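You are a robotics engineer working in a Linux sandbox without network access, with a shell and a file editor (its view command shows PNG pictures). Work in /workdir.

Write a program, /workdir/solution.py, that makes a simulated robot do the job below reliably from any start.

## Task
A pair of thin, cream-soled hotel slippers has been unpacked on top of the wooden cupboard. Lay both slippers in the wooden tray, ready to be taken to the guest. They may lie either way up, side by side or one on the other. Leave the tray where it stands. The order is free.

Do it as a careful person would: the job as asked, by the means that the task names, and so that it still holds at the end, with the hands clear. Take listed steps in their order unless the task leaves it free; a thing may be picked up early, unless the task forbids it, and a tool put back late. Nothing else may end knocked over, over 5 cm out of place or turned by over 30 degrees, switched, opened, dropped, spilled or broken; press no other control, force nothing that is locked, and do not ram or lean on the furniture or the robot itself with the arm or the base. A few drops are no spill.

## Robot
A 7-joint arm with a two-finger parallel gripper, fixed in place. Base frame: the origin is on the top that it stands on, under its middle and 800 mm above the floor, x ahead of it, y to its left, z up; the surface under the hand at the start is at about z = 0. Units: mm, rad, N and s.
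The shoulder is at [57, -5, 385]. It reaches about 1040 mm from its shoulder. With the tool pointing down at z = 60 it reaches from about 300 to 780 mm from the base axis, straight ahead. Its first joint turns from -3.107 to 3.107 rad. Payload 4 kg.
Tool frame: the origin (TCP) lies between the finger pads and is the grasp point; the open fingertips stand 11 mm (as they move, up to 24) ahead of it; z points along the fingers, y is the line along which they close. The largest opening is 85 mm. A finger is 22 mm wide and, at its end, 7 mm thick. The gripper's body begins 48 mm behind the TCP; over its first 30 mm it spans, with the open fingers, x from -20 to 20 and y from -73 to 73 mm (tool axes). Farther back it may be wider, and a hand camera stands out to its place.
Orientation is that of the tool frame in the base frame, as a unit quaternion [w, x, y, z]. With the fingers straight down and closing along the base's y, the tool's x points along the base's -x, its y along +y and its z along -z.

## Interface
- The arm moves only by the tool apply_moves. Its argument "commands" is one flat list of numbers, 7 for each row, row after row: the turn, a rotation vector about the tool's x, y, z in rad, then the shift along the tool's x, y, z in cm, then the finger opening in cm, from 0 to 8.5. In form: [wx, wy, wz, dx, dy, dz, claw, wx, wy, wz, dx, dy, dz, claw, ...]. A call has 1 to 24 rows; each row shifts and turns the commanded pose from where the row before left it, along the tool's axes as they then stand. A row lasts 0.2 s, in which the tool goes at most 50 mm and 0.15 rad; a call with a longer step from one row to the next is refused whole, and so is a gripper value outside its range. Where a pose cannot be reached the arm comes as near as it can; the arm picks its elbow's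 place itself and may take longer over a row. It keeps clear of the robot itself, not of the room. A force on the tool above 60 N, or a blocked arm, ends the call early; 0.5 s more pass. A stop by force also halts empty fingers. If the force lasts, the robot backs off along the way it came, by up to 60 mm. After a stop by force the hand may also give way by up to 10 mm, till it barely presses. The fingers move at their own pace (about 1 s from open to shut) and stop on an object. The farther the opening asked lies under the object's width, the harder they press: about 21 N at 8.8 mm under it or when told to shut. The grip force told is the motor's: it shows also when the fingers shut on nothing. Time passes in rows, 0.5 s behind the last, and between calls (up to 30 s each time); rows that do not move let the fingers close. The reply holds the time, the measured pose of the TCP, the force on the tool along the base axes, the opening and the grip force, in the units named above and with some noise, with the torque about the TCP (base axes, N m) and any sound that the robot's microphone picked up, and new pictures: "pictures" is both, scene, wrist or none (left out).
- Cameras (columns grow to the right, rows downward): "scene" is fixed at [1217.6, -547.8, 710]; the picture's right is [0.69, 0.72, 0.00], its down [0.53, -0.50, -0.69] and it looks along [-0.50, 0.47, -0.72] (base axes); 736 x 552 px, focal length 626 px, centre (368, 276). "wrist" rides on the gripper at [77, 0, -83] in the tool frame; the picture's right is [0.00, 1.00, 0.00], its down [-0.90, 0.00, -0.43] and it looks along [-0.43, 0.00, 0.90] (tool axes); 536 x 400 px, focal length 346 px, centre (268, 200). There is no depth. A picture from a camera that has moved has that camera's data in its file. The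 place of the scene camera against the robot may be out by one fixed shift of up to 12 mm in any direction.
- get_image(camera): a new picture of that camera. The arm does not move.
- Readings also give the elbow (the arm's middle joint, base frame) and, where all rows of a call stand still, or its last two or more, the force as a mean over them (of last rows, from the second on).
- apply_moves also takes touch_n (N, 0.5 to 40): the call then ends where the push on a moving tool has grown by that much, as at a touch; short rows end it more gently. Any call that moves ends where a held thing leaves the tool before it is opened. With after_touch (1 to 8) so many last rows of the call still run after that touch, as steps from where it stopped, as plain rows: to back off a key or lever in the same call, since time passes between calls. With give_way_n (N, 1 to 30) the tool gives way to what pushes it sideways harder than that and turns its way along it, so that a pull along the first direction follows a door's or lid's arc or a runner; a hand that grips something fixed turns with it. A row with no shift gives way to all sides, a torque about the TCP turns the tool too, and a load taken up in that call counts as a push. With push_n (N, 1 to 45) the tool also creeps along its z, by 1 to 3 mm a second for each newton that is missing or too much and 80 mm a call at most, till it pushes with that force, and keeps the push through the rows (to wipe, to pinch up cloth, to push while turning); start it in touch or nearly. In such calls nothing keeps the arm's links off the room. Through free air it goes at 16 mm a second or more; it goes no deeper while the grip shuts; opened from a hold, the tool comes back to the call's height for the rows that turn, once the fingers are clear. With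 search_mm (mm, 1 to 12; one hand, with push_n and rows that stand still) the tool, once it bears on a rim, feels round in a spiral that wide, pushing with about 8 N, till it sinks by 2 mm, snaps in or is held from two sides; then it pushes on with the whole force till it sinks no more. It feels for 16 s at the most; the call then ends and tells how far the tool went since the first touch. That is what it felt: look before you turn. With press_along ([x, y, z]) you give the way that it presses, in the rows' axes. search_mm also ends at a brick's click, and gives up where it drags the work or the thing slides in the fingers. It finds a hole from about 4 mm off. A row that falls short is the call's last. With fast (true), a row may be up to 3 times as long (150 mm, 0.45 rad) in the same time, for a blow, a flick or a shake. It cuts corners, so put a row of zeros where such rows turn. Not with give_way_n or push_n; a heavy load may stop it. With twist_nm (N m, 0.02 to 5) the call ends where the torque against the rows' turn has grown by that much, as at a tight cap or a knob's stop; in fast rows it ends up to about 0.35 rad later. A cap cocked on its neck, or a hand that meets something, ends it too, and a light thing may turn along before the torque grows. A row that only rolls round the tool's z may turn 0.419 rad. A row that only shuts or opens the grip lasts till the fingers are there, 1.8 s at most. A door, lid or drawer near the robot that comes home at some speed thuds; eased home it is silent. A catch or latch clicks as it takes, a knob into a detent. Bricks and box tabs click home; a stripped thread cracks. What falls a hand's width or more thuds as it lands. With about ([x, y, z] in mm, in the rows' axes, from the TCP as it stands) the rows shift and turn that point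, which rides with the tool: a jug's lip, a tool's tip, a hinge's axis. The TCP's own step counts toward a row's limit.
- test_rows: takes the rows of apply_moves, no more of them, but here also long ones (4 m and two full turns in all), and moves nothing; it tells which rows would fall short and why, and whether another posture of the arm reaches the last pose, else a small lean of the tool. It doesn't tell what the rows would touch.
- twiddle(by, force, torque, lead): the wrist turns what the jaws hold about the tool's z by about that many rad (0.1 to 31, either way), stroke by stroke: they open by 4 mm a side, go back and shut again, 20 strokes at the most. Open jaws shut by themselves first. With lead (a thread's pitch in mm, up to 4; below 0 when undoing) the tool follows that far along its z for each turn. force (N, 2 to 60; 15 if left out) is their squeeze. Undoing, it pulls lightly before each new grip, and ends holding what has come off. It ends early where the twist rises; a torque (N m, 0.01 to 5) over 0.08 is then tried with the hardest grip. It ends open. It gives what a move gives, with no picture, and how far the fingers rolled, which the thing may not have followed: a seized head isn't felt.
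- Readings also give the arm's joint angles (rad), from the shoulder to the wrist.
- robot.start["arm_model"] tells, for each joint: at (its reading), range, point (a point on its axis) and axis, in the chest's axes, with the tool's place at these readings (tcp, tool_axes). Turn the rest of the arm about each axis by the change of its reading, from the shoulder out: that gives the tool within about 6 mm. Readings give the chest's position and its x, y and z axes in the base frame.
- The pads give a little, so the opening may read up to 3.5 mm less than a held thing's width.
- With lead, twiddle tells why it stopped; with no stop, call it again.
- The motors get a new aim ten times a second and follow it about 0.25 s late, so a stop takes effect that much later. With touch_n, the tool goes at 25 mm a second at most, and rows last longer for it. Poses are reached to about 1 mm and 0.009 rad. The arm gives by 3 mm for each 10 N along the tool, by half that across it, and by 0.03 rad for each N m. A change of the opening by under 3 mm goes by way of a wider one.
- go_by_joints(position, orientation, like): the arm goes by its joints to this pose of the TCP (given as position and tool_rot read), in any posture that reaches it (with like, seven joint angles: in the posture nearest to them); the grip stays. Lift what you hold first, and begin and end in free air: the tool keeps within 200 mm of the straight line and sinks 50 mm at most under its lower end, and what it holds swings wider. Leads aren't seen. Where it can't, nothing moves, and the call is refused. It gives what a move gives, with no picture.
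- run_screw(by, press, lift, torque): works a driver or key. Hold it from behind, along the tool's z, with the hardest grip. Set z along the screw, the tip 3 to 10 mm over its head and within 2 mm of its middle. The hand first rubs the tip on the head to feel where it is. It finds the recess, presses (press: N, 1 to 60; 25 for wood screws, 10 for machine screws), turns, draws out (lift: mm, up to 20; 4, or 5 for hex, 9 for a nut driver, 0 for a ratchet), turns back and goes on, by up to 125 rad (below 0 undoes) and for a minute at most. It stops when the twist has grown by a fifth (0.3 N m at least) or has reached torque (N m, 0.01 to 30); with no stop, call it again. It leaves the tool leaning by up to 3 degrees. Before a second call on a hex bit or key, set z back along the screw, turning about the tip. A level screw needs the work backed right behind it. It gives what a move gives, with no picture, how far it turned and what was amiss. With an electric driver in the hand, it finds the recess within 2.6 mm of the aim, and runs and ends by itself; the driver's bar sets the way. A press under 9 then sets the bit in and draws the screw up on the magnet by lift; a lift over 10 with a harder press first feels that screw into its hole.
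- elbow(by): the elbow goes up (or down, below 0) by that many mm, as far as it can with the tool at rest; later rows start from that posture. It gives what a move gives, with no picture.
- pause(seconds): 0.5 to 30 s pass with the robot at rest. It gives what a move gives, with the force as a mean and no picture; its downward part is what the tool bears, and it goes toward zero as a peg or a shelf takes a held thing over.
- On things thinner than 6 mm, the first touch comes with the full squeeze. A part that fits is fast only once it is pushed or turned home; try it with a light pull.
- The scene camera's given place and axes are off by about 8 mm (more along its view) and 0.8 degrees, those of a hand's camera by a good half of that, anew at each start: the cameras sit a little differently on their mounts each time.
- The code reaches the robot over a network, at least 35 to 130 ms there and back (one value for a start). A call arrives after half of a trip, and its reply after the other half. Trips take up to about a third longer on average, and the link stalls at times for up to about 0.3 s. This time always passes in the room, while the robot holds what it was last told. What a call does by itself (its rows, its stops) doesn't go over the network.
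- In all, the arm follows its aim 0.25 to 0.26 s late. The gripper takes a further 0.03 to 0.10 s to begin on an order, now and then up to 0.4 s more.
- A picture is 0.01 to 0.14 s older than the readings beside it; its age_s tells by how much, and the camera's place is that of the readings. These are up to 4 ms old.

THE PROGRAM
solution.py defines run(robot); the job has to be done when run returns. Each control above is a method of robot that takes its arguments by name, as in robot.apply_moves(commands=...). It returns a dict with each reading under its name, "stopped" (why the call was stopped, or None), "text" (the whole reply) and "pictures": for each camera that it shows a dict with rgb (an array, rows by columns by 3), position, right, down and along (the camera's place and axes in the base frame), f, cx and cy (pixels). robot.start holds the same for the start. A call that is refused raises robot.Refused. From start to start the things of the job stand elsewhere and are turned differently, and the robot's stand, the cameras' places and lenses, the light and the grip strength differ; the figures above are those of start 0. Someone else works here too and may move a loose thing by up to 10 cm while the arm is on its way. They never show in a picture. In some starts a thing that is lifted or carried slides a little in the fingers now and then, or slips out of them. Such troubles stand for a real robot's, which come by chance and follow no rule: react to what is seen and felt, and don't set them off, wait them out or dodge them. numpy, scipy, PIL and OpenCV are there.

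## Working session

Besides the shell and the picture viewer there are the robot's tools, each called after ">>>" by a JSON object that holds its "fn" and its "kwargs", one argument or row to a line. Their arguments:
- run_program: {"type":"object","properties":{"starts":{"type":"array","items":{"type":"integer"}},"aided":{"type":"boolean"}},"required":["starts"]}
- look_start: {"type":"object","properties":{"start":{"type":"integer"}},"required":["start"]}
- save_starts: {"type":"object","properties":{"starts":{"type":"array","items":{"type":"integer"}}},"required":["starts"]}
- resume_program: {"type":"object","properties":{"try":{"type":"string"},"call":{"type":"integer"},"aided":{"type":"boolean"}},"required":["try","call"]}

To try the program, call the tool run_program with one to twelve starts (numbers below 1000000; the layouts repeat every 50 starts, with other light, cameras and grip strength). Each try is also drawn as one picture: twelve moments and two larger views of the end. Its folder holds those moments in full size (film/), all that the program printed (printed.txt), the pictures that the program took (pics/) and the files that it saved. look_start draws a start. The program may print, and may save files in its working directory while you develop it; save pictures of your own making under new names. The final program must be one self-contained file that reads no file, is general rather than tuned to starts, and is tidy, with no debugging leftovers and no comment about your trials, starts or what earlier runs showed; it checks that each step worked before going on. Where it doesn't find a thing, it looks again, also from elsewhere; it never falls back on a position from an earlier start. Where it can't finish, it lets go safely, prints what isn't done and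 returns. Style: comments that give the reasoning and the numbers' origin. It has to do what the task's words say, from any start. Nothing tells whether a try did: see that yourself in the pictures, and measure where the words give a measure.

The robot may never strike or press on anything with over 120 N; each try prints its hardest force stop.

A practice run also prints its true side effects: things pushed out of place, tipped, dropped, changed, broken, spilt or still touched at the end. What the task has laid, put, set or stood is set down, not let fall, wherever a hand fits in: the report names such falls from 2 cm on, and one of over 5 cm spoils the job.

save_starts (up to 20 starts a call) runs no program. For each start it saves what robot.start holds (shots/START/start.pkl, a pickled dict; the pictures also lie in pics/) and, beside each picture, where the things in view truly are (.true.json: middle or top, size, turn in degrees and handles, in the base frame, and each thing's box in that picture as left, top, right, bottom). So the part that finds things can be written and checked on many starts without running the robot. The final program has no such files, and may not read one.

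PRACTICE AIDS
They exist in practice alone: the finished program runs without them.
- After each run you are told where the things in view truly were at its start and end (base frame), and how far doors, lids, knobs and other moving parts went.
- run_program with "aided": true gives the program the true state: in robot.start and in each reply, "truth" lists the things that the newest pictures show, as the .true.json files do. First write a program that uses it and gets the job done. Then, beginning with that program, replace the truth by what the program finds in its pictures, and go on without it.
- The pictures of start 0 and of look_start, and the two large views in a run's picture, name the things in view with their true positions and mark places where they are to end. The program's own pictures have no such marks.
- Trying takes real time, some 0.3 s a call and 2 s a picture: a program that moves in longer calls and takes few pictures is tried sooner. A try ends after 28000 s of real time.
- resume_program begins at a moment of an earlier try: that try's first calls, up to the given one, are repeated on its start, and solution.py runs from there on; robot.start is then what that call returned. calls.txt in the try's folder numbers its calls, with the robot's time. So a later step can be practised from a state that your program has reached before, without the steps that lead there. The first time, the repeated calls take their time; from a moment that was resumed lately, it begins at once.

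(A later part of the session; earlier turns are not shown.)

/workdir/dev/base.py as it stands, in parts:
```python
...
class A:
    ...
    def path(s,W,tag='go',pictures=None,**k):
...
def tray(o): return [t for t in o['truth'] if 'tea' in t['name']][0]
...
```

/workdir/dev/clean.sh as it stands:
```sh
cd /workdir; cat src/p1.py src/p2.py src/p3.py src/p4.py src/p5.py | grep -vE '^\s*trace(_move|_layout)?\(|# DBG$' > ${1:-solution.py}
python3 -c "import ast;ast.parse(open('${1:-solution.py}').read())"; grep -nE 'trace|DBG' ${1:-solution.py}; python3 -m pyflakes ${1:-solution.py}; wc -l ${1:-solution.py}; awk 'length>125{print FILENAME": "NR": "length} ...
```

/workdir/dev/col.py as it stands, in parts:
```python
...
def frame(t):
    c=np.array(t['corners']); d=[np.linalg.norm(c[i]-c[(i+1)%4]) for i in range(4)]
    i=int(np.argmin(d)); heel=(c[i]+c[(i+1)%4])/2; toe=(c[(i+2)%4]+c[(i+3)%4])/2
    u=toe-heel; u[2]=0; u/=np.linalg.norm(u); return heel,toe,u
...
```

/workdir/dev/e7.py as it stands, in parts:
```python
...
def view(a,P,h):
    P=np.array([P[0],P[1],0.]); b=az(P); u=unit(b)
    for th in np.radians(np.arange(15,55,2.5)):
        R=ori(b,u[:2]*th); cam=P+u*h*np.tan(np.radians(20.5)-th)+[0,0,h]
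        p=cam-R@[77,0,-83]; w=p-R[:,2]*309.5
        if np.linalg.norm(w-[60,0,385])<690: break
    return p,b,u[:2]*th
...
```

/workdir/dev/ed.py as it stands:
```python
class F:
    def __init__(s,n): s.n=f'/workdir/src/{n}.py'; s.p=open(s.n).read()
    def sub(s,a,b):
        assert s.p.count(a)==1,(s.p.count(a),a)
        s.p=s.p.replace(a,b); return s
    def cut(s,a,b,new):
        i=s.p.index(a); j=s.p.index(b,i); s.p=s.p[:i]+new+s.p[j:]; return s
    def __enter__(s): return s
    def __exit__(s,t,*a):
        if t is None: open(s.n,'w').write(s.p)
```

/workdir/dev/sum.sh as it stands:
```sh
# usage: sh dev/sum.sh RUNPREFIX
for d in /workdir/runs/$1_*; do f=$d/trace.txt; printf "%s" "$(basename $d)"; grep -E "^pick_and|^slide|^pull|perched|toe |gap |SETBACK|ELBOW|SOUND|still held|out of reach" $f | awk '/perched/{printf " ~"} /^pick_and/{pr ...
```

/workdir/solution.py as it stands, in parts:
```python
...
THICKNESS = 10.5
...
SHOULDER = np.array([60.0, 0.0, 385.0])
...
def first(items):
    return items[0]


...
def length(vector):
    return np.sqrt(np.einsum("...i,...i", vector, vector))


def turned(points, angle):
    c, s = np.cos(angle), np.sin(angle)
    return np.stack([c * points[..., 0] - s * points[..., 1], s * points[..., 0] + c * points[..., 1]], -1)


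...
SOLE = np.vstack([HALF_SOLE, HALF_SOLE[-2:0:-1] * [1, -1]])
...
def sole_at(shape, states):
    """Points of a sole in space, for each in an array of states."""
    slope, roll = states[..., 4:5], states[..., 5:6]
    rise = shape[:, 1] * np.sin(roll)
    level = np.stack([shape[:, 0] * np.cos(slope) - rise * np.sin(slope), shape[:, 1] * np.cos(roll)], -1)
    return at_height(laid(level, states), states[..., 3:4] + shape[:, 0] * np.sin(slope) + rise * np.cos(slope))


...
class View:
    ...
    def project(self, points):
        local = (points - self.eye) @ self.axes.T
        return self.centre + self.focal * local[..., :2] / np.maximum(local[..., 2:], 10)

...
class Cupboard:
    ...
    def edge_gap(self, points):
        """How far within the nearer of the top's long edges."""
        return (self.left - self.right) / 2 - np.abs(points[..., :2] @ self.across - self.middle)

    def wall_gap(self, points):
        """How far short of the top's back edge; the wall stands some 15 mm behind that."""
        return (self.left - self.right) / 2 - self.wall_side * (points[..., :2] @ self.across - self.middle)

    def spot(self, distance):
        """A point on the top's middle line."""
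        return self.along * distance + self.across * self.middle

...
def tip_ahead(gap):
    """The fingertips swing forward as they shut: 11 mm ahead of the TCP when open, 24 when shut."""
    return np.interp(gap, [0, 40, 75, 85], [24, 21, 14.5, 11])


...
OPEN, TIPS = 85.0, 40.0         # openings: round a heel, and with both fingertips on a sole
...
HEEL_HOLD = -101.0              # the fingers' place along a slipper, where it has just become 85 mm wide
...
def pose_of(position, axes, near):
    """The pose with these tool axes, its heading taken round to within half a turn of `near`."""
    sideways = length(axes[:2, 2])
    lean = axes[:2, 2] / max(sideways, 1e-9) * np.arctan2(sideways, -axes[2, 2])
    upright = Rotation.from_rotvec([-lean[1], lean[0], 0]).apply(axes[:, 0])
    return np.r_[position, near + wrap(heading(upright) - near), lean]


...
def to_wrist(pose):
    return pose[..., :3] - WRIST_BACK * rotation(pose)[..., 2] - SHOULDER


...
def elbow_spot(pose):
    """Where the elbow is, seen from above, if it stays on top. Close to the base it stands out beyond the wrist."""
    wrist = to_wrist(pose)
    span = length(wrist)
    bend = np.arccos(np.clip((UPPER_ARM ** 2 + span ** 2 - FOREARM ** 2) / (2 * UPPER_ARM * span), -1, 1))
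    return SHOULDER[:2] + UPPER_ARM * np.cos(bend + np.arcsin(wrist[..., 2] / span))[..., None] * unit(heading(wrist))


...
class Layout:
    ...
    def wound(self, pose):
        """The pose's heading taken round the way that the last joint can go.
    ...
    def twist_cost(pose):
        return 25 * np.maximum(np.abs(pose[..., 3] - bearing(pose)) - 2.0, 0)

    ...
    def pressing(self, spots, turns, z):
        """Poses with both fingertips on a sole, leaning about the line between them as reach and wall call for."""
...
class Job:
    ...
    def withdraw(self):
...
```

```bash
cd /workdir; ls runs | tail -3; sh dev/sum.sh 046; for d in runs/046_*; do echo "$d $(grep -m1 -E '^t ' $d/trace.txt | cut -c1-50)"; grep -E "ELBOW|REFUSED|SETBACK" $d/trace.txt | cut -c1-120; done; cat runs/046_*/trace.txt | grep "tray change" | sed 's/.*\[//;s/\]//' | awk '{d=sqrt($1*$1+$2*$2+12.3*$3*$3); if(d>m[$4])m[$4]=d} END{for(k in m)print k,m[k]}'
```

```text
046_start2059
046_start2079
046_start2091
046_start1007 P(33) 275 274 P(34) 201 208
046_start2003 P(22) 190 195 P(25) 250 251
046_start2010 P(27) 291 276 P(27) 269 289
046_start2012 P(34) 288 213 S P(33) 189 209
046_start2024 P(17) 265 173 S P(19) 181 192
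046_start2029 S P(34) 291 282 U S P(32) 208 198
046_start2044 P(19) 138 122 U U P(18) 275 281
046_start205 P(23) 234 269 P(21) 188 215
046_start2053 P(26) 200 212 P(26) 293 259
046_start2059 P(25) 258 188 P(24) 182 161
046_start2079 S P(31) 282 282 U S P(29) 181 189
046_start2091 P(27) 234 295 S P(29) 207 277
runs/046_start1007 t 13 q [ 0.1  0.6 -0.1  0.9  0.1  1.4 -0. ] tray (
runs/046_start2003 t 14 q [-0.1  0.7 -0.2  0.9  0.2  1.  -0.1] tray (
runs/046_start2010 t 13 q [ 0.   0.7  0.1  0.8 -0.1  1.5  0.1] tray (
runs/046_start2012 t 17 q [ 0.1  0.7  0.3  1.  -0.2  0.9  0.1] tray (
runs/046_start2024 t 12 q [ 1.5  0.7 -0.3  1.   0.3  0.8 -0.2] tray (
runs/046_start2029 t 13 q [ 0.   0.7  0.1  0.9 -0.1  1.4  0. ] tray (
runs/046_start2044 t 13 q [ 0.1  0.7  0.   0.8 -0.   1.5  0. ] tray (
runs/046_start205 t 14 q [-0.1  0.7 -0.3  0.9  0.3  1.1 -0.1] tray (
runs/046_start2053 t 13 q [-0.   0.7 -0.   0.9  0.   1.  -0. ] tray (
runs/046_start2059 t 13 q [-0.1  0.7 -0.5  0.9  0.3  1.4 -0.2] tray (
runs/046_start2079 t 22 q [-0.1  0.6 -0.2  0.9  0.1  1.4 -0.1] tray (
runs/046_start2091 t 23 q [-0.   0.8 -0.1  0.9  0.1  0.9 -0.1] tray (
free 1.48223
held 15.5193
```

```bash
cd /workdir && sh dev/clean.sh /tmp/clean.py 2>&1 | grep -v pyflakes; python3 - <<'E'
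import ast,re
src=open('/tmp/clean.py').read(); t=ast.parse(src)
names=set()
for n in ast.walk(t):
    if isinstance(n,(ast.FunctionDef,ast.ClassDef)): names.add(n.name)
    if isinstance(n,ast.Name) and isinstance(n.ctx,ast.Store): names.add(n.id)
    if isinstance(n,ast.Attribute) and isinstance(n.ctx,ast.Store): names.add(n.attr)
print('used once:',[n for n in names if len(re.findall(r'\b'+n+r'\b',src))<2])
for f in ast.walk(t):
    if isinstance(f,ast.FunctionDef):
        st={n.id for n in ast.walk(f) if isinstance(n,ast.Name) and isinstance(n.ctx,ast.Store)}|{a.arg for a in f.args.args}
        ld={n.id for n in ast.walk(f) if isinstance(n,ast.Name) and isinstance(n.ctx,ast.Load)}
        if st-ld-{'_'}: print(f.name,st-ld-{'_'})
for i,l in enumerate(src.split('\n'),1):
    if len(l)>122: print(i,len(l),l.strip()[:70])
E
```

```text
1545 /tmp/clean.py
/tmp/clean.py: 798: 126
/tmp/clean.py: 916: 134
/tmp/clean.py: 1360: 128
used once: []
carry {'trail'}
321 123 # The tray stands on the top but may jut out; pale things count little
436 124 cv2.polylines(image, [np.int32(view.project(sole_at(SOLE, state)) * 16
775 124 pose = self.wound(pose_of(underside - depth * normal - tip_ahead(OPEN)
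798 126 usable &= (self.cupboard.wall_gap(elbow_spot(tried)) > 76) & (self.cup
824 125 found.append((np.abs(spot) @ [0.1, 0.3] + 60 * length(poses[:, 4:]).ma
916 134 poses = self.pressing(np.array([spot, pinch + pull + turned(spot - pin
919 124 or self.cupboard.edge_gap(spots).min() < 0 or any(sole_gap(other, spot
1196 124 spots = [(self.cupboard.along * 355, 435), (self.cupboard.along * 750 
1360 128 return np.r_[top.spot(430 - HEEL_HOLD * max(forward @ top.along, 0)) +
```

```bash
cd /workdir && python3 - <<'E'
import sys; sys.path.insert(0,'dev')
from ed import F
with F('p1') as f:
    f.sub('''drags the tray along.

Units are mm, rad and N in the base frame. A thing's "lie" is (x, y, heading); a slipper heads
toward its toe. A hand "pose" is (x, y, z, heading of the camera's side, lean x, lean y), where
the lean is the level direction that the fingers point to, times their angle from straight down.
''','''drags the tray along.
  * One that has slipped onto the tray's rim is picked up as it leans there, or slid down first.
The room's wall runs along the cupboard, so before each long move the elbow is swung clear of it.

Units are mm, rad and N in the base frame. A thing's "lie" is (x, y, heading). A slipper heads
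toward its toe, and its "state" adds its height and tilt to that. A hand "pose" is (x, y, z,
heading of the camera's side, lean x, lean y), where the lean is the level direction that the
fingers point to, times their angle from straight down.
''')
with F('p2') as f:
    f.sub('''        # The tray stands on the top but may jut out; pale things count little against it, as slippers and the arm hide it.
''','''        # The tray stands on the top but may jut out. Other colours count little against it: slippers hide it too.
''')
    f.sub('''            # In a wide view the wall and the slippers are the least brown tenth of the brighter half, and more.
''','''            # In a wide view, wall and slippers make up over a tenth of the brighter half, and are the least brown.
''')
    f.sub('''        # Lamps of different colours shift tray and carpet by half the gap between them, so the
        # line between the two is drawn where the fewest pixels are.
''','''        # Lamps of different colours shift tray and carpet by up to half the gap between them, so
        # the line between the two is drawn where the fewest pixels are, between -.15 and -.03.
''')
    f.sub('''        cv2.fillPoly(image, [np.int32(view.project(sole_at(SOLE, state)) * 16)], 0, shift=4)
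''','''        outline = np.int32(view.project(sole_at(SOLE, state)) * 16)
        cv2.fillPoly(image, [outline], 0, shift=4)
''')
    f.sub('''[np.int32(view.project(sole_at(SOLE, state)) * 16)], True, 0, 1 + 4''','''[outline], True, 0, 1 + 4''')
with F('p3') as f:
    f.sub('''                pose = self.wound(pose_of(underside - depth * normal - tip_ahead(OPEN) * z, np.c_[np.cross(y, z), y, z], 0))
''','''                tcp = underside - depth * normal - tip_ahead(OPEN) * z
                pose = self.wound(pose_of(tcp, np.c_[np.cross(y, z), y, z], 0))
''')
    f.sub('''        usable &= (self.cupboard.wall_gap(elbow_spot(tried)) > 76) & (self.cupboard.wall_gap(SHOULDER + to_wrist(tried)) > 80)
''','''        usable &= self.cupboard.wall_gap(elbow_spot(tried)) > 76
        usable &= self.cupboard.wall_gap(SHOULDER + to_wrist(tried)) > 80
''')
    f.sub('''            found.append((np.abs(spot) @ [0.1, 0.3] + 60 * length(poses[:, 4:]).max() + self.twist_cost(poses).max(), poses))
''','''            cost = np.abs(spot) @ [0.1, 0.3] + 60 * length(poses[:, 4:]).max() + self.twist_cost(poses).max()
            found.append((cost, poses))
''')
    f.sub('''        poses = self.pressing(np.array([spot, pinch + pull + turned(spot - pinch, swing)]), np.array([turn, turn + swing]), THICKNESS)
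''','''        end = pinch + pull + turned(spot - pinch, swing)
        poses = self.pressing(np.array([spot, end]), np.array([turn, turn + swing]), THICKNESS)
''')
    f.sub('''                or self.cupboard.edge_gap(spots).min() < 0 or any(''','''                or self.cupboard.edge_gap(spots).min() < 0
                or any(''')
with F('p5') as f:
    f.sub('''        spots = [(self.cupboard.along * 355, 435), (self.cupboard.along * 750 if self.tray is None else self.tray[:2], 520)]
''','''        far = self.cupboard.along * 750 if self.tray is None else self.tray[:2]
        spots = [(self.cupboard.along * 355, 435), (far, 520)]
''')
    f.sub('''        return np.r_[top.spot(430 - HEEL_HOLD * max(forward @ top.along, 0)) + 50 * min(forward @ wallward, 0) * wallward, turn]
''','''        middle = top.spot(430 - HEEL_HOLD * max(forward @ top.along, 0))
        return np.r_[middle + 50 * min(forward @ wallward, 0) * wallward, turn]
''')
    f.sub('''        """How someone has moved the tray since the fixed camera last saw it, or None.

        That camera tells a change to some 3 mm; lifting a slipper from under the tray's edge moves it by up to 13.
        """
''','''        """How the tray has moved since the fixed camera last saw it, or None. It tells a change to some 3 mm."""
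''')
    f.sub("length(change * [1, 1, 200]) > 18 else None","length(change * [1, 1, 200]) > 10 else None")
    f.sub('''        if layout is None:
            print("Not done: the tray was not found.")
''','''        with contextlib.suppress(Setback, self.robot.Refused):
            self.withdraw()
        if layout is None:
            print("Not done: the tray was not found, so the slippers may not be in it.")
''')
E
sed -i 's/python3 -m pyflakes ${1:-solution.py}; //' dev/clean.sh; sh dev/clean.sh; grep -nEi '#.*\b(start|starts|trial|run|runs|earlier|seen in|debug)\b|open\(|imwrite|pickle|truth' solution.py; sed -n '/^class Linkage/,/^class Job/p' solution.py
```

```text
1555 solution.py
397:        # The pull toward the start settles only what the pictures leave open.
493:    # Heel and toe are much alike, so the best start in each of six directions is followed up.
class Linkage:
    """Foretells the arm's posture: it follows the tool with the least motion of its joints."""

    def __init__(self, start):
        self.model = {key: np.array(value) for key, value in start["arm_model"].items()}
        self.chest = np.transpose(start["chest axes"]), np.array(start["chest position"])

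    def chain(self, joints):
        """A point on each joint's axis, those axes, the TCP and the tool's axes."""
        model, (turn, shift), points, axes = self.model, self.chest, [], []
        for point, axis, angle in zip(model["point"], model["axis"], joints - model["at"]):
            points.append(turn @ point + shift)
            axes.append(turn @ axis)
            turn = turn @ cv2.Rodrigues(angle * axis)[0]
            shift = points[-1] - turn @ point
        return np.array(points), np.array(axes), turn @ model["tcp"] + shift, turn @ model["tool_axes"].T

    def reach(self, joints, pose):
        """The joints at a pose close by, the elbow's place, and the motion that leaves the tool still."""
        goal = rotation(pose)
        for _ in range(3):
            points, axes, tcp, tool = self.chain(joints)
            # A rad of the tool's turn is weighed like 300 mm, the length of the hand.
            rates = np.c_[np.cross(axes, tcp - points) / 300, axes]
            error = np.r_[(pose[:3] - tcp) / 300, cv2.Rodrigues(goal @ tool.T)[0].ravel()]
            joints = joints + rates @ np.linalg.solve(rates.T @ rates + 4e-4 * np.eye(6), error)
        return joints, points[3], np.linalg.svd(rates)[0][:, 6]

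    def slack(self, joints):
        """How far the joints that roll are from their limits."""
        return (self.model["range"][::2, 1] - np.abs(joints[::2])).min()

    def postures(self, joints, pose, way):
        """The postures, a quarter rad apart, through which the elbow swings one way round with the tool at rest."""
        swing = way * self.reach(joints, pose)[2]
        for _ in range(12):
            joints, elbow, onward = self.reach(joints + swing / 4, pose)
            swing = onward * np.sign(onward @ swing)
            # No joint that turns may meet its limit, and the elbow stays as high as the shoulder, far over everything.
            if np.delete(self.model["range"][:, 1] - np.abs(joints), 3).min() < 0.1 or elbow[2] < SHOULDER[2]:
                return
            yield joints

    def risk(self, joints, steps, cupboard):
        """How ill this posture suits these steps, in mm that the elbow comes too near the room's wall.

        It touches at 50 mm and is foretold to within 30, but only while no joint nears its limit.
        """
        worst = 0
        for step in steps:
            joints, elbow, _ = self.reach(joints, step)
            worst = max(worst, max(110 - cupboard.wall_gap(elbow), 0) + 60 * max(0.4 - self.slack(joints), 0)
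                        + 30 * max(abs(joints[2]) - 0.8, 0))
        return worst


class Arm:
    """Moves the hand through poses and checks that it gets there."""

    def __init__(self, robot):
        self.robot, self.reply, self.opening = robot, robot.start, OPEN
        self.linkage = Linkage(robot.start)
        # The last joint tells which way round the hand is wound.
        self.aim = self.measured(bearing(np.array(self.reply["position"])) + self.reply["joint angles"][6])

    def measured(self, near):
        return pose_of(self.reply["position"], tool_axes(self.reply), near)

    def take_stock(self):
        """In free air: count on from where the hand is, so that the next move makes up for what it is off."""
        self.aim = self.measured(self.aim[3])

    def steps(self, poses, stride, turn):
        """The poses after each row on the way through these; a pose given twice is a row at rest."""
        result, here = [], self.aim
        for pose in poses:
            change = pose - here
            count = int(max(length(change[:3]) / stride, length(change[3:]) / turn)) + 1
            result += list(np.linspace(here, pose, count + 1)[1:])
            here = pose
        return result

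    def rows(self, steps):
        poses = np.array([self.aim, *steps])
        axes = Rotation.from_matrix(rotation(poses))
        back = axes[:-1].inv()
        return np.c_[(back * axes[1:]).as_rotvec(), back.apply(np.diff(poses[:, :3], axis=0)) / 10,
                     np.full(len(steps), self.opening / 10)].ravel().tolist()

    def can(self, poses):
        """Whether the robot finds that it can follow these poses without meeting itself or a limit."""
        steps = self.steps(poses, 400, 0.9)
        return len(steps) > 24 or not self.robot.test_rows(commands=self.rows(steps)).get("would fall short")

    def go(self, *poses, stride=46.0, turn=0.14, holding=False, **options):
        """Returns whether a touch ended the move early; any other early end is a Setback."""
        steps = self.steps(poses, stride, turn)
        while steps:
            now, steps = steps[:24], steps[24:]
            self.reply = self.robot.apply_moves(commands=self.rows(now), **options)
            before, self.aim = self.aim, now[-1]
            stopped = self.reply["stopped"] or ""
            if stopped or "out of reach" in self.reply["text"]:
                self.aim = self.measured((before[3] + now[-1][3]) / 2)
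                if "as much as was asked" in stopped:
                    return True
                if "left the tool" not in stopped or holding:
                    raise Setback(stopped or "a pose was out of reach")
                # Fingertips that leave a sole count as losing it. Nothing is amiss: go on from the nearest row.
                nearest = np.argmin([length((step - self.aim) * [1, 1, 1, 100, 100, 100]) for step in now])
                steps = self.steps([now[min(nearest + 1, len(now) - 1)]], stride, turn) + now[nearest + 2:] + steps
        if holding and not self.holds():
            raise Setback("the slipper slipped out")
        return False

    def grip(self, opening):
        self.opening = opening
        self.reply = self.robot.apply_moves(commands=self.rows([self.aim]))

    def holds(self):
        """Empty fingers reach the opening asked for, and then press with nothing."""
        return self.opening + 2 < self.reply["finger_gap"] and self.reply["grip_force"] > 6

    def take_postures(self, postures):
        """Through these postures with the tool staying where it is, as far as the robot finds a way."""
        with contextlib.suppress(self.robot.Refused):
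            for posture in postures:
                self.reply = self.robot.go_by_joints(position=self.reply["position"], orientation=self.reply["tool_rot"],
                                                     like=list(map(float, posture)))
                self.take_stock()

    def ready_shoulder(self, toward):
        """A shoulder that is turned round and bent backward works at its limits. It turns over with the arm upright."""
        if np.cos(self.reply["joint angles"][0] - bearing(self.aim)) < 0:
            upright = np.r_[SHOULDER[:2] + 350 * unit(toward), 490, toward, 0, 0]
            self.go(upright, upright)
            self.take_postures([(toward, 0.1, 0, 1.5, 0, 1.55, 0)])

    def ready_elbow(self, poses, cupboard):
        """In free air: swing the elbow to where it will pass the room's wall on the way through these poses."""
        joints, steps = np.array(self.reply["joint angles"]), self.steps(poses, 46, 0.14)
        least, best = self.linkage.risk(joints, steps, cupboard) - 10, []
        for way in (1, -1):
            swing = []
            for posture in self.linkage.postures(joints, self.aim, way):
                swing = swing + [posture]
                if 2 * len(swing) >= least:
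                    break
                risk = self.linkage.risk(posture, steps, cupboard) + 2 * len(swing)
                if risk < least:
                    least, best = risk, swing
        # The tool strays on the way between two postures, but by under 10 mm in hops this short.
        self.take_postures(best[::-2][::-1])


def view_pose(spot, height):
    """The pose that shows a spot from this height, a little above the picture's middle, clear of the fingers."""
    turn = bearing(spot)
    for lean in np.radians(np.arange(0, 50, 2.5)):
        pose = np.r_[spot + unit(turn) * height * np.tan(np.radians(20.5) - lean), height, turn, lean * unit(turn)]
        pose[:3] -= rotation(pose) @ [77, 0, -83]
        if stretch(pose) < 680:
            break
    return pose


# ---------------------------------------------------------------- the job

class Job:
```

```bash
cd /workdir && wc -l solution.py && grep -n -i "start" solution.py | head -40 && cat dev/clean.sh && ls runs | tail -5
```

```text
1555 solution.py
302:def climb(score, start, steps):
303:    """Pattern search for the best score near a start; a step of zero holds that figure fixed."""
305:    best, size = np.array(start, float), 1.0
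397:        # The pull toward the start settles only what the pictures leave open.
421:def fit_slipper(views, images, starts, steps):
422:    """The state near one of the starts in which a sole holds the most evidence."""
429:    states = np.array([climb(score, start, steps) for start in starts])
493:    # Heel and toe are much alike, so the best start in each of six directions is followed up.
712:    def place(self, hold, start=None):
719:        if start is not None:
720:            cost = cost + 5 * np.abs(poses[:, 3] - start[3]) + 0.02 * length(lies[:, :2] - start[:2])
969:    def __init__(self, start):
970:        self.model = {key: np.array(value) for key, value in start["arm_model"].items()}
971:        self.chest = np.transpose(start["chest axes"]), np.array(start["chest position"])
1026:        self.robot, self.reply, self.opening = robot, robot.start, OPEN
1027:        self.linkage = Linkage(robot.start)
1199:        start = self.robot.start
1200:        scene = View(start, "scene")
1459:        for start, end in strokes:
1460:            start, end = moved(start, change), moved(end, change)
1462:                level = self.press(moved(start, 3 * out), 0)
1464:            arm.go(moved(start, out, level), moved(start, out, level - 7), moved(end, 8 * out, level - 7), stride=6)
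1466:            arm.go(moved(start, -4 * out, level + 7), moved(start, -4 * out, level + 7), stride=5)
1467:            arm.go(moved(start, 2 * out, level + 7))
cd /workdir; cat src/p1.py src/p2.py src/p3.py src/p4.py src/p5.py | grep -vE '^\s*trace(_move|_layout)?\(|# DBG$' > ${1:-solution.py}
python3 -c "import ast;ast.parse(open('${1:-solution.py}').read())"; grep -nE 'trace|DBG' ${1:-solution.py}; wc -l ${1:-solution.py}; awk 'length>125{print FILENAME": "NR": "length}' ${1:-solution.py}
046_start205
046_start2053
046_start2059
046_start2079
046_start2091
```

```bash
cd /workdir && sed -n 1,400p solution.py
```

```text
"""Lay two hotel slippers in the wooden tray, and leave the tray where it stands.

The program looks, does one thing and looks again, until no slipper is left outside the tray:
  * A slipper is picked up across its heel, the only part that fits between the fingers.
  * One whose heel the hand can't get at is first slid round under two fingertips.
  * One that the tray stands on is first inched out, since a plain pull drags the tray along.
  * One that has slipped onto the tray's rim is picked up as it leans there, or slid down first.
The room's wall runs along the cupboard, so before each long move the elbow is swung clear of it.

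Units are mm, rad and N in the base frame. A thing's "lie" is (x, y, heading). A slipper heads
toward its toe, and its "state" adds its height and tilt to that. A hand "pose" is (x, y, z,
heading of the camera's side, lean x, lean y), where the lean is the level direction that the
fingers point to, times their angle from straight down.
"""
import contextlib
import functools
import itertools

import cv2
import numpy as np
from scipy import ndimage
from scipy.spatial.transform import Rotation

# Slipper, measured in pictures from above: the sole's width against the distance from the toe.
SOLE_FROM_TOE = np.array([0, 2, 5, 15, 25, 35, 45, 60, 85, 115, 154, 194, 217, 234, 244, 254, 264, 272, 276, 277])
SOLE_WIDTH = np.array([0, 29, 45, 73.5, 90, 101, 108, 113, 113, 109, 98, 88.7, 85.3, 84, 81.6, 74.7, 61, 41, 20, 0])
HALF_LENGTH = 138.5
THICKNESS = 10.5

# Tray, measured likewise: half sizes, and the heights of its floor, sides and handles.
TRAY_OUT = np.array([210.0, 140.0])
TRAY_IN = np.array([194.0, 124.0])
FLOOR, RIM, HANDLE = 9.0, 45.0, 62.0

# The robot's stand: a round foot, and over it a plate under which a slipper fits.
FOOT_RADIUS = 110.0
PLATE_LOW, PLATE_HIGH = np.array([-115.0, -127.0, 68.0]), np.array([117.0, 224.0, 102.0])
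COLUMN_RADIUS = 48.0

# The arm, from its model: the shoulder, and the lengths on to the elbow, the wrist and the TCP.
SHOULDER = np.array([60.0, 0.0, 385.0])
UPPER_ARM, FOREARM, WRIST_BACK = 421.0, 314.0, 309.5


# ---------------------------------------------------------------- plane geometry

def first(items):
    return items[0]


def wrap(angle):
    return (angle + np.pi) % (2 * np.pi) - np.pi


def unit(angle):
    return np.stack([np.cos(angle), np.sin(angle)], -1)


def heading(vector):
    return np.arctan2(vector[..., 1], vector[..., 0])


def length(vector):
    return np.sqrt(np.einsum("...i,...i", vector, vector))


def turned(points, angle):
    c, s = np.cos(angle), np.sin(angle)
    return np.stack([c * points[..., 0] - s * points[..., 1], s * points[..., 0] + c * points[..., 1]], -1)


def laid(shape, lie):
    """A shape's points, shape (n, 2), for each lie in an array of lies."""
    return turned(shape, lie[..., None, 2]) + lie[..., None, :2]


def seen_from(lie, points):
    return turned(points[..., :2] - lie[:2], -lie[2])


def at_height(points, z):
    return np.concatenate([points, np.broadcast_to(z, points.shape[:-1])[..., None]], -1)


def grid(*axes):
    return np.array(list(itertools.product(*axes)), float)


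def spaced(corners, step):
    """Points about `step` apart round a closed polygon."""
    ring = np.vstack([corners, corners[:1]])
    along = np.r_[0, np.cumsum(length(np.diff(ring, axis=0)))]
    stations = np.linspace(0, along[-1], int(along[-1] / step), endpoint=False)
    return np.stack([np.interp(stations, along, column) for column in ring.T], -1)


def box_gap(points, half):
    """Distance from a box about the origin, below zero inside it."""
    over = np.abs(points) - half
    return length(np.maximum(over, 0)) + np.minimum(functools.reduce(np.maximum, np.moveaxis(over, -1, 0)), 0)


def tray_gap(tray, points, half=TRAY_OUT):
    return box_gap(seen_from(tray, points), half)


def rim_gap(tray, points):
    """Distance from the tray's walls, seen from above."""
    return np.abs(tray_gap(tray, points, (TRAY_OUT + TRAY_IN) / 2)) - (TRAY_OUT - TRAY_IN)[0] / 2


def rim_height(tray, points):
    """The height of the wall near these points. The end walls rise from the corners to a level handle, 110 mm wide."""
    local = np.abs(seen_from(tray, points))
    return np.where(local[..., 0] > TRAY_IN[0] - 15, np.interp(local[..., 1], [55, 128], [HANDLE, RIM]), RIM)


def plate_gap(points):
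    """Distance from the stand's plate, in the plane or in space as the points are given."""
    n = points.shape[-1]
    return box_gap(points - (PLATE_LOW + PLATE_HIGH)[:n] / 2, (PLATE_HIGH - PLATE_LOW)[:n] / 2)


HALF_SOLE = np.c_[HALF_LENGTH - SOLE_FROM_TOE, SOLE_WIDTH / 2]
SOLE = np.vstack([HALF_SOLE, HALF_SOLE[-2:0:-1] * [1, -1]])
OUTLINE = spaced(SOLE, 14)
SOLE_GAPS = np.array([[-cv2.pointPolygonTest(np.float32(SOLE), (x, y), True) for y in range(0, 151, 3)]
                      for x in range(-240, 241, 3)])
CORNERS = np.array([[1, 1], [-1, 1], [-1, -1], [1, -1]])
TRAY_BODY = np.array([[x * TRAY_OUT[0], y * across, z] for x, y in CORNERS
                      for across, z in ((TRAY_OUT[1], 0), (TRAY_OUT[1], RIM), (55, HANDLE))])


def sole_gap(lie, points):
    """Distance from a slipper's outline, below zero on the sole."""
    local = seen_from(lie, points)
    return ndimage.map_coordinates(SOLE_GAPS, [(local[..., 0] + 240) / 3, np.abs(local[..., 1]) / 3],
                                   order=1, mode="nearest")


def state_of(lie, ground=0.0):
    """A slipper's state is its lie, the height of its upper face, and how that rises to the toe and to the left."""
    return lie if len(lie) == 6 else np.r_[lie, ground + THICKNESS, 0, 0]


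def sole_at(shape, states):
    """Points of a sole in space, for each in an array of states."""
    slope, roll = states[..., 4:5], states[..., 5:6]
    rise = shape[:, 1] * np.sin(roll)
    level = np.stack([shape[:, 0] * np.cos(slope) - rise * np.sin(slope), shape[:, 1] * np.cos(roll)], -1)
    return at_height(laid(level, states), states[..., 3:4] + shape[:, 0] * np.sin(slope) + rise * np.cos(slope))


def sole_axes(state):
    """Unit vectors toward the toe, to the left and out of the upper face."""
    middle, *ends = sole_at(np.array([[0, 0], [1, 0], [0, 1]]), state)
    forward, left = ends - middle
    return forward, left, np.cross(forward, left)


def ground_height(tray, points, flat):
    """The height of the cupboard, the tray, or the slippers that lie flat on either."""
    level = FLOOR * (tray_gap(tray, points) < 0) + THICKNESS * sum(sole_gap(lie, points) < 0 for lie in flat)
    return np.where(rim_gap(tray, points) < 0, rim_height(tray, points), level)


def at_rest(tray, lies, flat):
    """The states in which a slipper rests at these lies: tilted so that its weight, 11 mm toward the toe, is lowest."""
    edge, states = spaced(SOLE, 6), np.c_[lies, np.zeros((len(lies), 3))]
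    for step in (0.2, 0.07, 0.025, 0.01):
        ground = ground_height(tray, sole_at(edge, states), flat)
        tilts = states[:, None, 4:] + step * grid(range(-3, 4), range(-3, 4))
        heights = (ground[:, None] - np.sin(tilts) @ edge.T).max(-1) + THICKNESS
        best = np.arange(len(lies)), np.argmin(heights + 11 * np.sin(tilts[..., 0]), 1)
        states[:, 3:] = np.c_[heights[best], tilts[best]]
    return states


# ---------------------------------------------------------------- seeing

def tool_axes(reply):
    w, x, y, z = reply["tool_rot"]
    return Rotation.from_quat([x, y, z, w]).as_matrix()


class View:
    """One picture, sorted into materials by colour, and the means to lay shapes over it."""

    def __init__(self, reply, camera, shift=(0, 0, 0), white=None):
        picture = reply["pictures"][camera]
        self.axes = np.array([picture[key] for key in ("right", "down", "along")], float)
        self.eye = np.array(picture["position"], float) + np.array(shift) @ self.axes
        self.focal = picture["f"]
        self.centre = np.array([picture["cx"], picture["cy"]]) - 0.5
        self.rgb = cv2.GaussianBlur(np.float32(picture["rgb"]), (0, 0), 0.9)
        self.tcp, self.tool = np.array(reply["position"], float), tool_axes(reply)
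        self.blind = self.covered(grid(*zip(PLATE_LOW, PLATE_HIGH)), 3)
        ring = unit(np.linspace(0, 2 * np.pi, 16))
        for points, top in ((ring * FOOT_RADIUS, 40), (ring * COLUMN_RADIUS + SHOULDER[:2], 250)):
            self.blind |= self.covered(np.vstack([at_height(points, 0), at_height(points, top)]), 3)
        if camera == "wrist":
            self.hide_fingers(reply["finger_gap"])
        self.sort_colours(white)

    def hide_fingers(self, gap):
        tip = tip_ahead(gap)
        for side in (1, -1):
            pad = grid((-11, 11), (gap / 2, gap / 2 + 7), (tip,))
            links = grid((-14, 16), (gap / 2 - 1, gap / 2 + 19), (tip - 30,))
            root = grid((-20, 22), (25, 76), (-48,))
            for part in (np.vstack([pad, links]), np.vstack([links, root])):
                self.blind |= self.covered(self.tcp + (part * [1, side, 1]) @ self.tool.T, 4)

    def sort_colours(self, white):
        """Ratios of the channels don't change with the light; the pale things give the camera's cast.

        Against the pale things, (log G/R, log B/G) measures about (-.40, -.10) on the cupboard,
        (-.27, -.35) on the tray and (-.14, -.50) on the carpet. Shade and grain draw the last two
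        out along a slope of 0.28, and sheen draws the first along one of 0.6 or more.
        """
        log = np.log(self.rgb + 2)
        a, b = log[..., 1] - log[..., 0], log[..., 2] - log[..., 1]
        if white is None:
            # In a wide view, wall and slippers make up over a tenth of the brighter half, and are the least brown.
            pale = (self.rgb[..., 1] >= np.median(self.rgb[..., 1][~self.blind])) & ~self.blind
            pale &= a + b > np.percentile((a + b)[pale], 90) - 0.25
            white = np.median(a[pale]), np.median(b[pale])
        self.white = white
        a, b = a - white[0], b - white[1]
        self.cupboard = (a - 0.6 * b < -0.19) & (a < -0.2) & ~self.blind
        # Lamps of different colours shift tray and carpet by up to half the gap between them, so
        # the line between the two is drawn where the fewest pixels are, between -.15 and -.03.
        brown, tone = (a - 0.6 * b >= -0.19) & (b < -0.17) & ~self.blind, a - 0.28 * b
        counts = ndimage.gaussian_filter1d(np.float32(np.histogram(tone[brown], 60, (-0.24, 0.06))[0]), 2)
        self.wood = brown & (tone < -0.1475 + 0.005 * np.argmin(counts[18:42]))
        self.pale = (a > -0.14) & (b > -0.22) & ~self.blind
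        # The sole is the brightest thing near its edge, which sets it off from its grey side.
        blue = self.rgb[..., 2]
        dull = np.median(blue[self.cupboard | self.wood]) if (self.cupboard | self.wood).any() else 0
        self.cream = self.pale & (blue > 0.68 * cv2.dilate(blue, np.ones((9, 9)))) & (blue > 1.35 * dull)

    def project(self, points):
        local = (points - self.eye) @ self.axes.T
        return self.centre + self.focal * local[..., :2] / np.maximum(local[..., 2:], 10)

    def covered(self, points, grow=0):
        """The pixels within the convex hull of these points."""
        mask = np.zeros(self.rgb.shape[:2], np.uint8)
        ahead = points[(points - self.eye) @ self.axes[2] > 10]
        if len(ahead) > 2:
            hull = cv2.convexHull(np.int32(np.round(self.project(ahead))))
            cv2.fillConvexPoly(mask, hull, 1)
            if grow:
                cv2.polylines(mask, [hull], True, 1, 2 * grow)
        return mask > 0

    def sample(self, image, points):
        """An image's values where these points show; zero for those out of view."""
        pixels = self.project(points)
        return ndimage.map_coordinates(np.float32(image), [pixels[..., 1], pixels[..., 0]], order=1)

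    def scorer(self, evidence):
        """A function that sums the evidence inside outlines, as an integral along their edges."""
        rows = np.cumsum(np.pad(cv2.GaussianBlur(np.float32(evidence), (0, 0), 1.5), ((2, 2), (1, 0))), 1)

        def score(outlines):
            here = self.project(outlines)
            there = np.roll(here, -1, -2)
            middle, rise = (here + there) / 2, (there - here)[..., 1]
            sums = ndimage.map_coordinates(rows, [middle[..., 1] + 2, middle[..., 0] + 0.5], order=1, mode="nearest")
            return (sums * rise).sum(-1) * np.sign((middle[..., 0] * rise).sum(-1))

        return score


def camera_shift(views):
    """How far the wrist camera sits from its given place, told by where the open finger pads show."""
    # The edges of a pad that face the camera, as pairs of ends in the tool frame.
    edges = np.array([[(10.7, 44.2, -25), (10.7, 44.2, 5)], [(10.7, 49.5, -25), (10.7, 49.5, 5)],
                      [(10.7, 44.7, -25.8), (10.7, 49, -25.8)], [(8.9, 44.2, 10.7), (8.9, 49, 10.7)],
                      [(6, 42.5, 11), (-6, 42.5, 11)], [(-10.6, 42.5, -10), (-10.6, 42.5, 5)]])
    pad = np.linspace(edges[:, 0], edges[:, 1], 8, axis=1)
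    pads = np.vstack([pad, pad * [1, -1, 1]])

    def contrast(view, shifts):
        points = view.tcp + pads @ view.tool.T
        along = view.project(points[:, -1]) - view.project(points[:, 0])
        across = turned(along / length(along)[:, None], np.pi / 2)[:, None]
        pixels = view.project(points - (shifts @ view.axes)[:, None, None])
        sides = [cv2.remap(np.sqrt(view.rgb), np.float32(pixels + side * across).reshape(len(shifts), -1, 2), None,
                           cv2.INTER_LINEAR, borderMode=cv2.BORDER_REPLICATE) for side in (1, -1)]
        return np.sqrt(length(sides[0] - sides[1])).sum(-1)

    # The mount is out by some 3 mm across the view and 5 along it; the search spans four times that.
    best = np.zeros(3)
    for count, step in ((12, [1, 1, 1.8]), (5, [0.2, 0.2, 0.3])):
        shifts = best + grid(*[np.arange(-count, count + 1)] * 3) * step
        best = shifts[np.argmax(sum(contrast(view, shifts) for view in views))]
    return best


def climb(score, start, steps):
    """Pattern search for the best score near a start; a step of zero holds that figure fixed."""
    moves = grid(*[(0, -step, step) if step else (0,) for step in steps])
    best, size = np.array(start, float), 1.0
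    for _ in range(80):
        pick = np.argmax(score(best + size * moves))
        best = best + size * moves[pick]
        size /= 2 if pick == 0 else 1
        if size < 0.04:
            break
    return best


class Cupboard:
    """The cupboard's top as a strip that the robot stands on, with the room's wall along one side."""

    CELL = 4.0

    def __init__(self, views, toward):
        points = grid(*[np.arange(-1100, 1101, 8)] * 2)
        points = points[(points @ unit(toward) > 0) & (length(points) < 1100)]
        ground = at_height(points, 0)
        # The tray stands on the top but may jut out. Other colours count little against it: slippers hide it too.
        top = sum(v.sample(np.select([v.blind, v.cupboard, v.wood], [0, 1, 0.1], -0.3), ground) for v in views)
        pale = sum(v.sample(v.pale, ground) for v in views)
        found = []
        for angle in toward + np.radians(np.arange(-45, 45, 0.5)):
            lanes = np.int32((points @ unit(angle + np.pi / 2) + 1200) / 4)
            profile = np.bincount(lanes, top, 600)
            right, left = np.cumsum(profile[299::-1]), np.cumsum(profile[300:])
            found.append((right.max() + left.max(), angle, -4.0 * (right.argmax() + 1), 4.0 * (left.argmax() + 1)))
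        _, self.angle, self.right, self.left = max(found)
        self.along, self.across = unit(self.angle), unit(self.angle + np.pi / 2)
        offset = points @ self.across
        self.wall_side = 1 if pale[offset > self.left].sum() >= pale[offset < self.right].sum() else -1
        self.middle = (self.left + self.right) / 2
        x, y = np.meshgrid(np.arange(-40, 1400, self.CELL), self.middle + np.arange(-400, 400, self.CELL))
        self.map = turned(np.stack([x, y], -1), self.angle)

    def edge_gap(self, points):
        """How far within the nearer of the top's long edges."""
        return (self.left - self.right) / 2 - np.abs(points[..., :2] @ self.across - self.middle)

    def wall_gap(self, points):
        """How far short of the top's back edge; the wall stands some 15 mm behind that."""
        return (self.left - self.right) / 2 - self.wall_side * (points[..., :2] @ self.across - self.middle)

    def spot(self, distance):
        """A point on the top's middle line."""
        return self.along * distance + self.across * self.middle

    def wall_pixels(self, view):
        rows, columns = np.indices(view.blind.shape)
        rays = at_height((np.stack([columns, rows], -1) - view.centre) / view.focal, 1) @ view.axes
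        return self.wall_gap(view.eye + rays * view.eye[2] / np.maximum(-rays[..., 2:], 0.01)) < 0

    def short_of_end(self, views):
        """Which of the map's columns lie before the last in which 30 mm of the top shows: beyond it is pale wall."""
        top = self.mapped(views, [view.cupboard for view in views], 0) * (self.edge_gap(self.map) > 0)
        return np.maximum.accumulate(top.sum(0)[::-1])[::-1] > 30 / self.CELL

    def search(self, evidence, shape, angles):
        """The lie of a shape that holds the most evidence on the map, and that evidence in mm2."""
        half = int(length(shape).max() / self.CELL) + 2
        found = []
        for angle in angles:
            stencil = np.zeros((2 * half + 1,) * 2, np.float32)
            cv2.fillPoly(stencil, [np.int32((turned(shape, angle) / self.CELL + half) * 16)], 1, shift=4)
            sums = cv2.filter2D(np.float32(evidence), -1, stencil, borderType=cv2.BORDER_CONSTANT)
            cell = np.unravel_index(np.argmax(sums), sums.shape)
            found.append((sums[cell] * self.CELL ** 2, *self.map[cell], angle + self.angle))
        area, *lie = max(found)
        return np.array(lie), area

    def mapped(self, views, images, z):
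        """The pictures' evidence seen from above at one height, as a mean over those that show it."""
        maps = np.array([view.sample(image, at_height(self.map, z)) for view, image in zip(views, images)])
        return maps.sum(0) / np.maximum((np.abs(maps) > 0.1).sum(0), 1)


def tray_body(lie, lift=0.0):
    return at_height(laid(TRAY_BODY[:, :2], lie), TRAY_BODY[:, 2] + lift)


def tray_evidence(view):
    """Pale things tell little: a slipper may lie in the tray as well as beside it."""
    return np.select([view.blind, view.wood, view.pale], [0, 1, -0.3], -1)


def fit_tray(views, lie, lift=0.0, steps=(4, 4, 0.02)):
    """Fit the tray's silhouette to its colour in all the pictures at once."""
    scorers = [view.scorer(tray_evidence(view)) for view in views]
    for _ in range(2):
        hulls = [cv2.convexHull(np.float32(view.project(tray_body(lie, lift))), returnPoints=False) for view in views]
        edges = [spaced(TRAY_BODY[hull.ravel()], 2) for hull in hulls]
        # The pull toward the start settles only what the pictures leave open.
        lie = climb(lambda lies: sum(score(at_height(laid(edge[:, :2], lies), edge[:, 2] + lift))
                                     for score, edge in zip(scorers, edges)) - 2 * length(lies - lie) ** 2, lie, steps)
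    return lie
```

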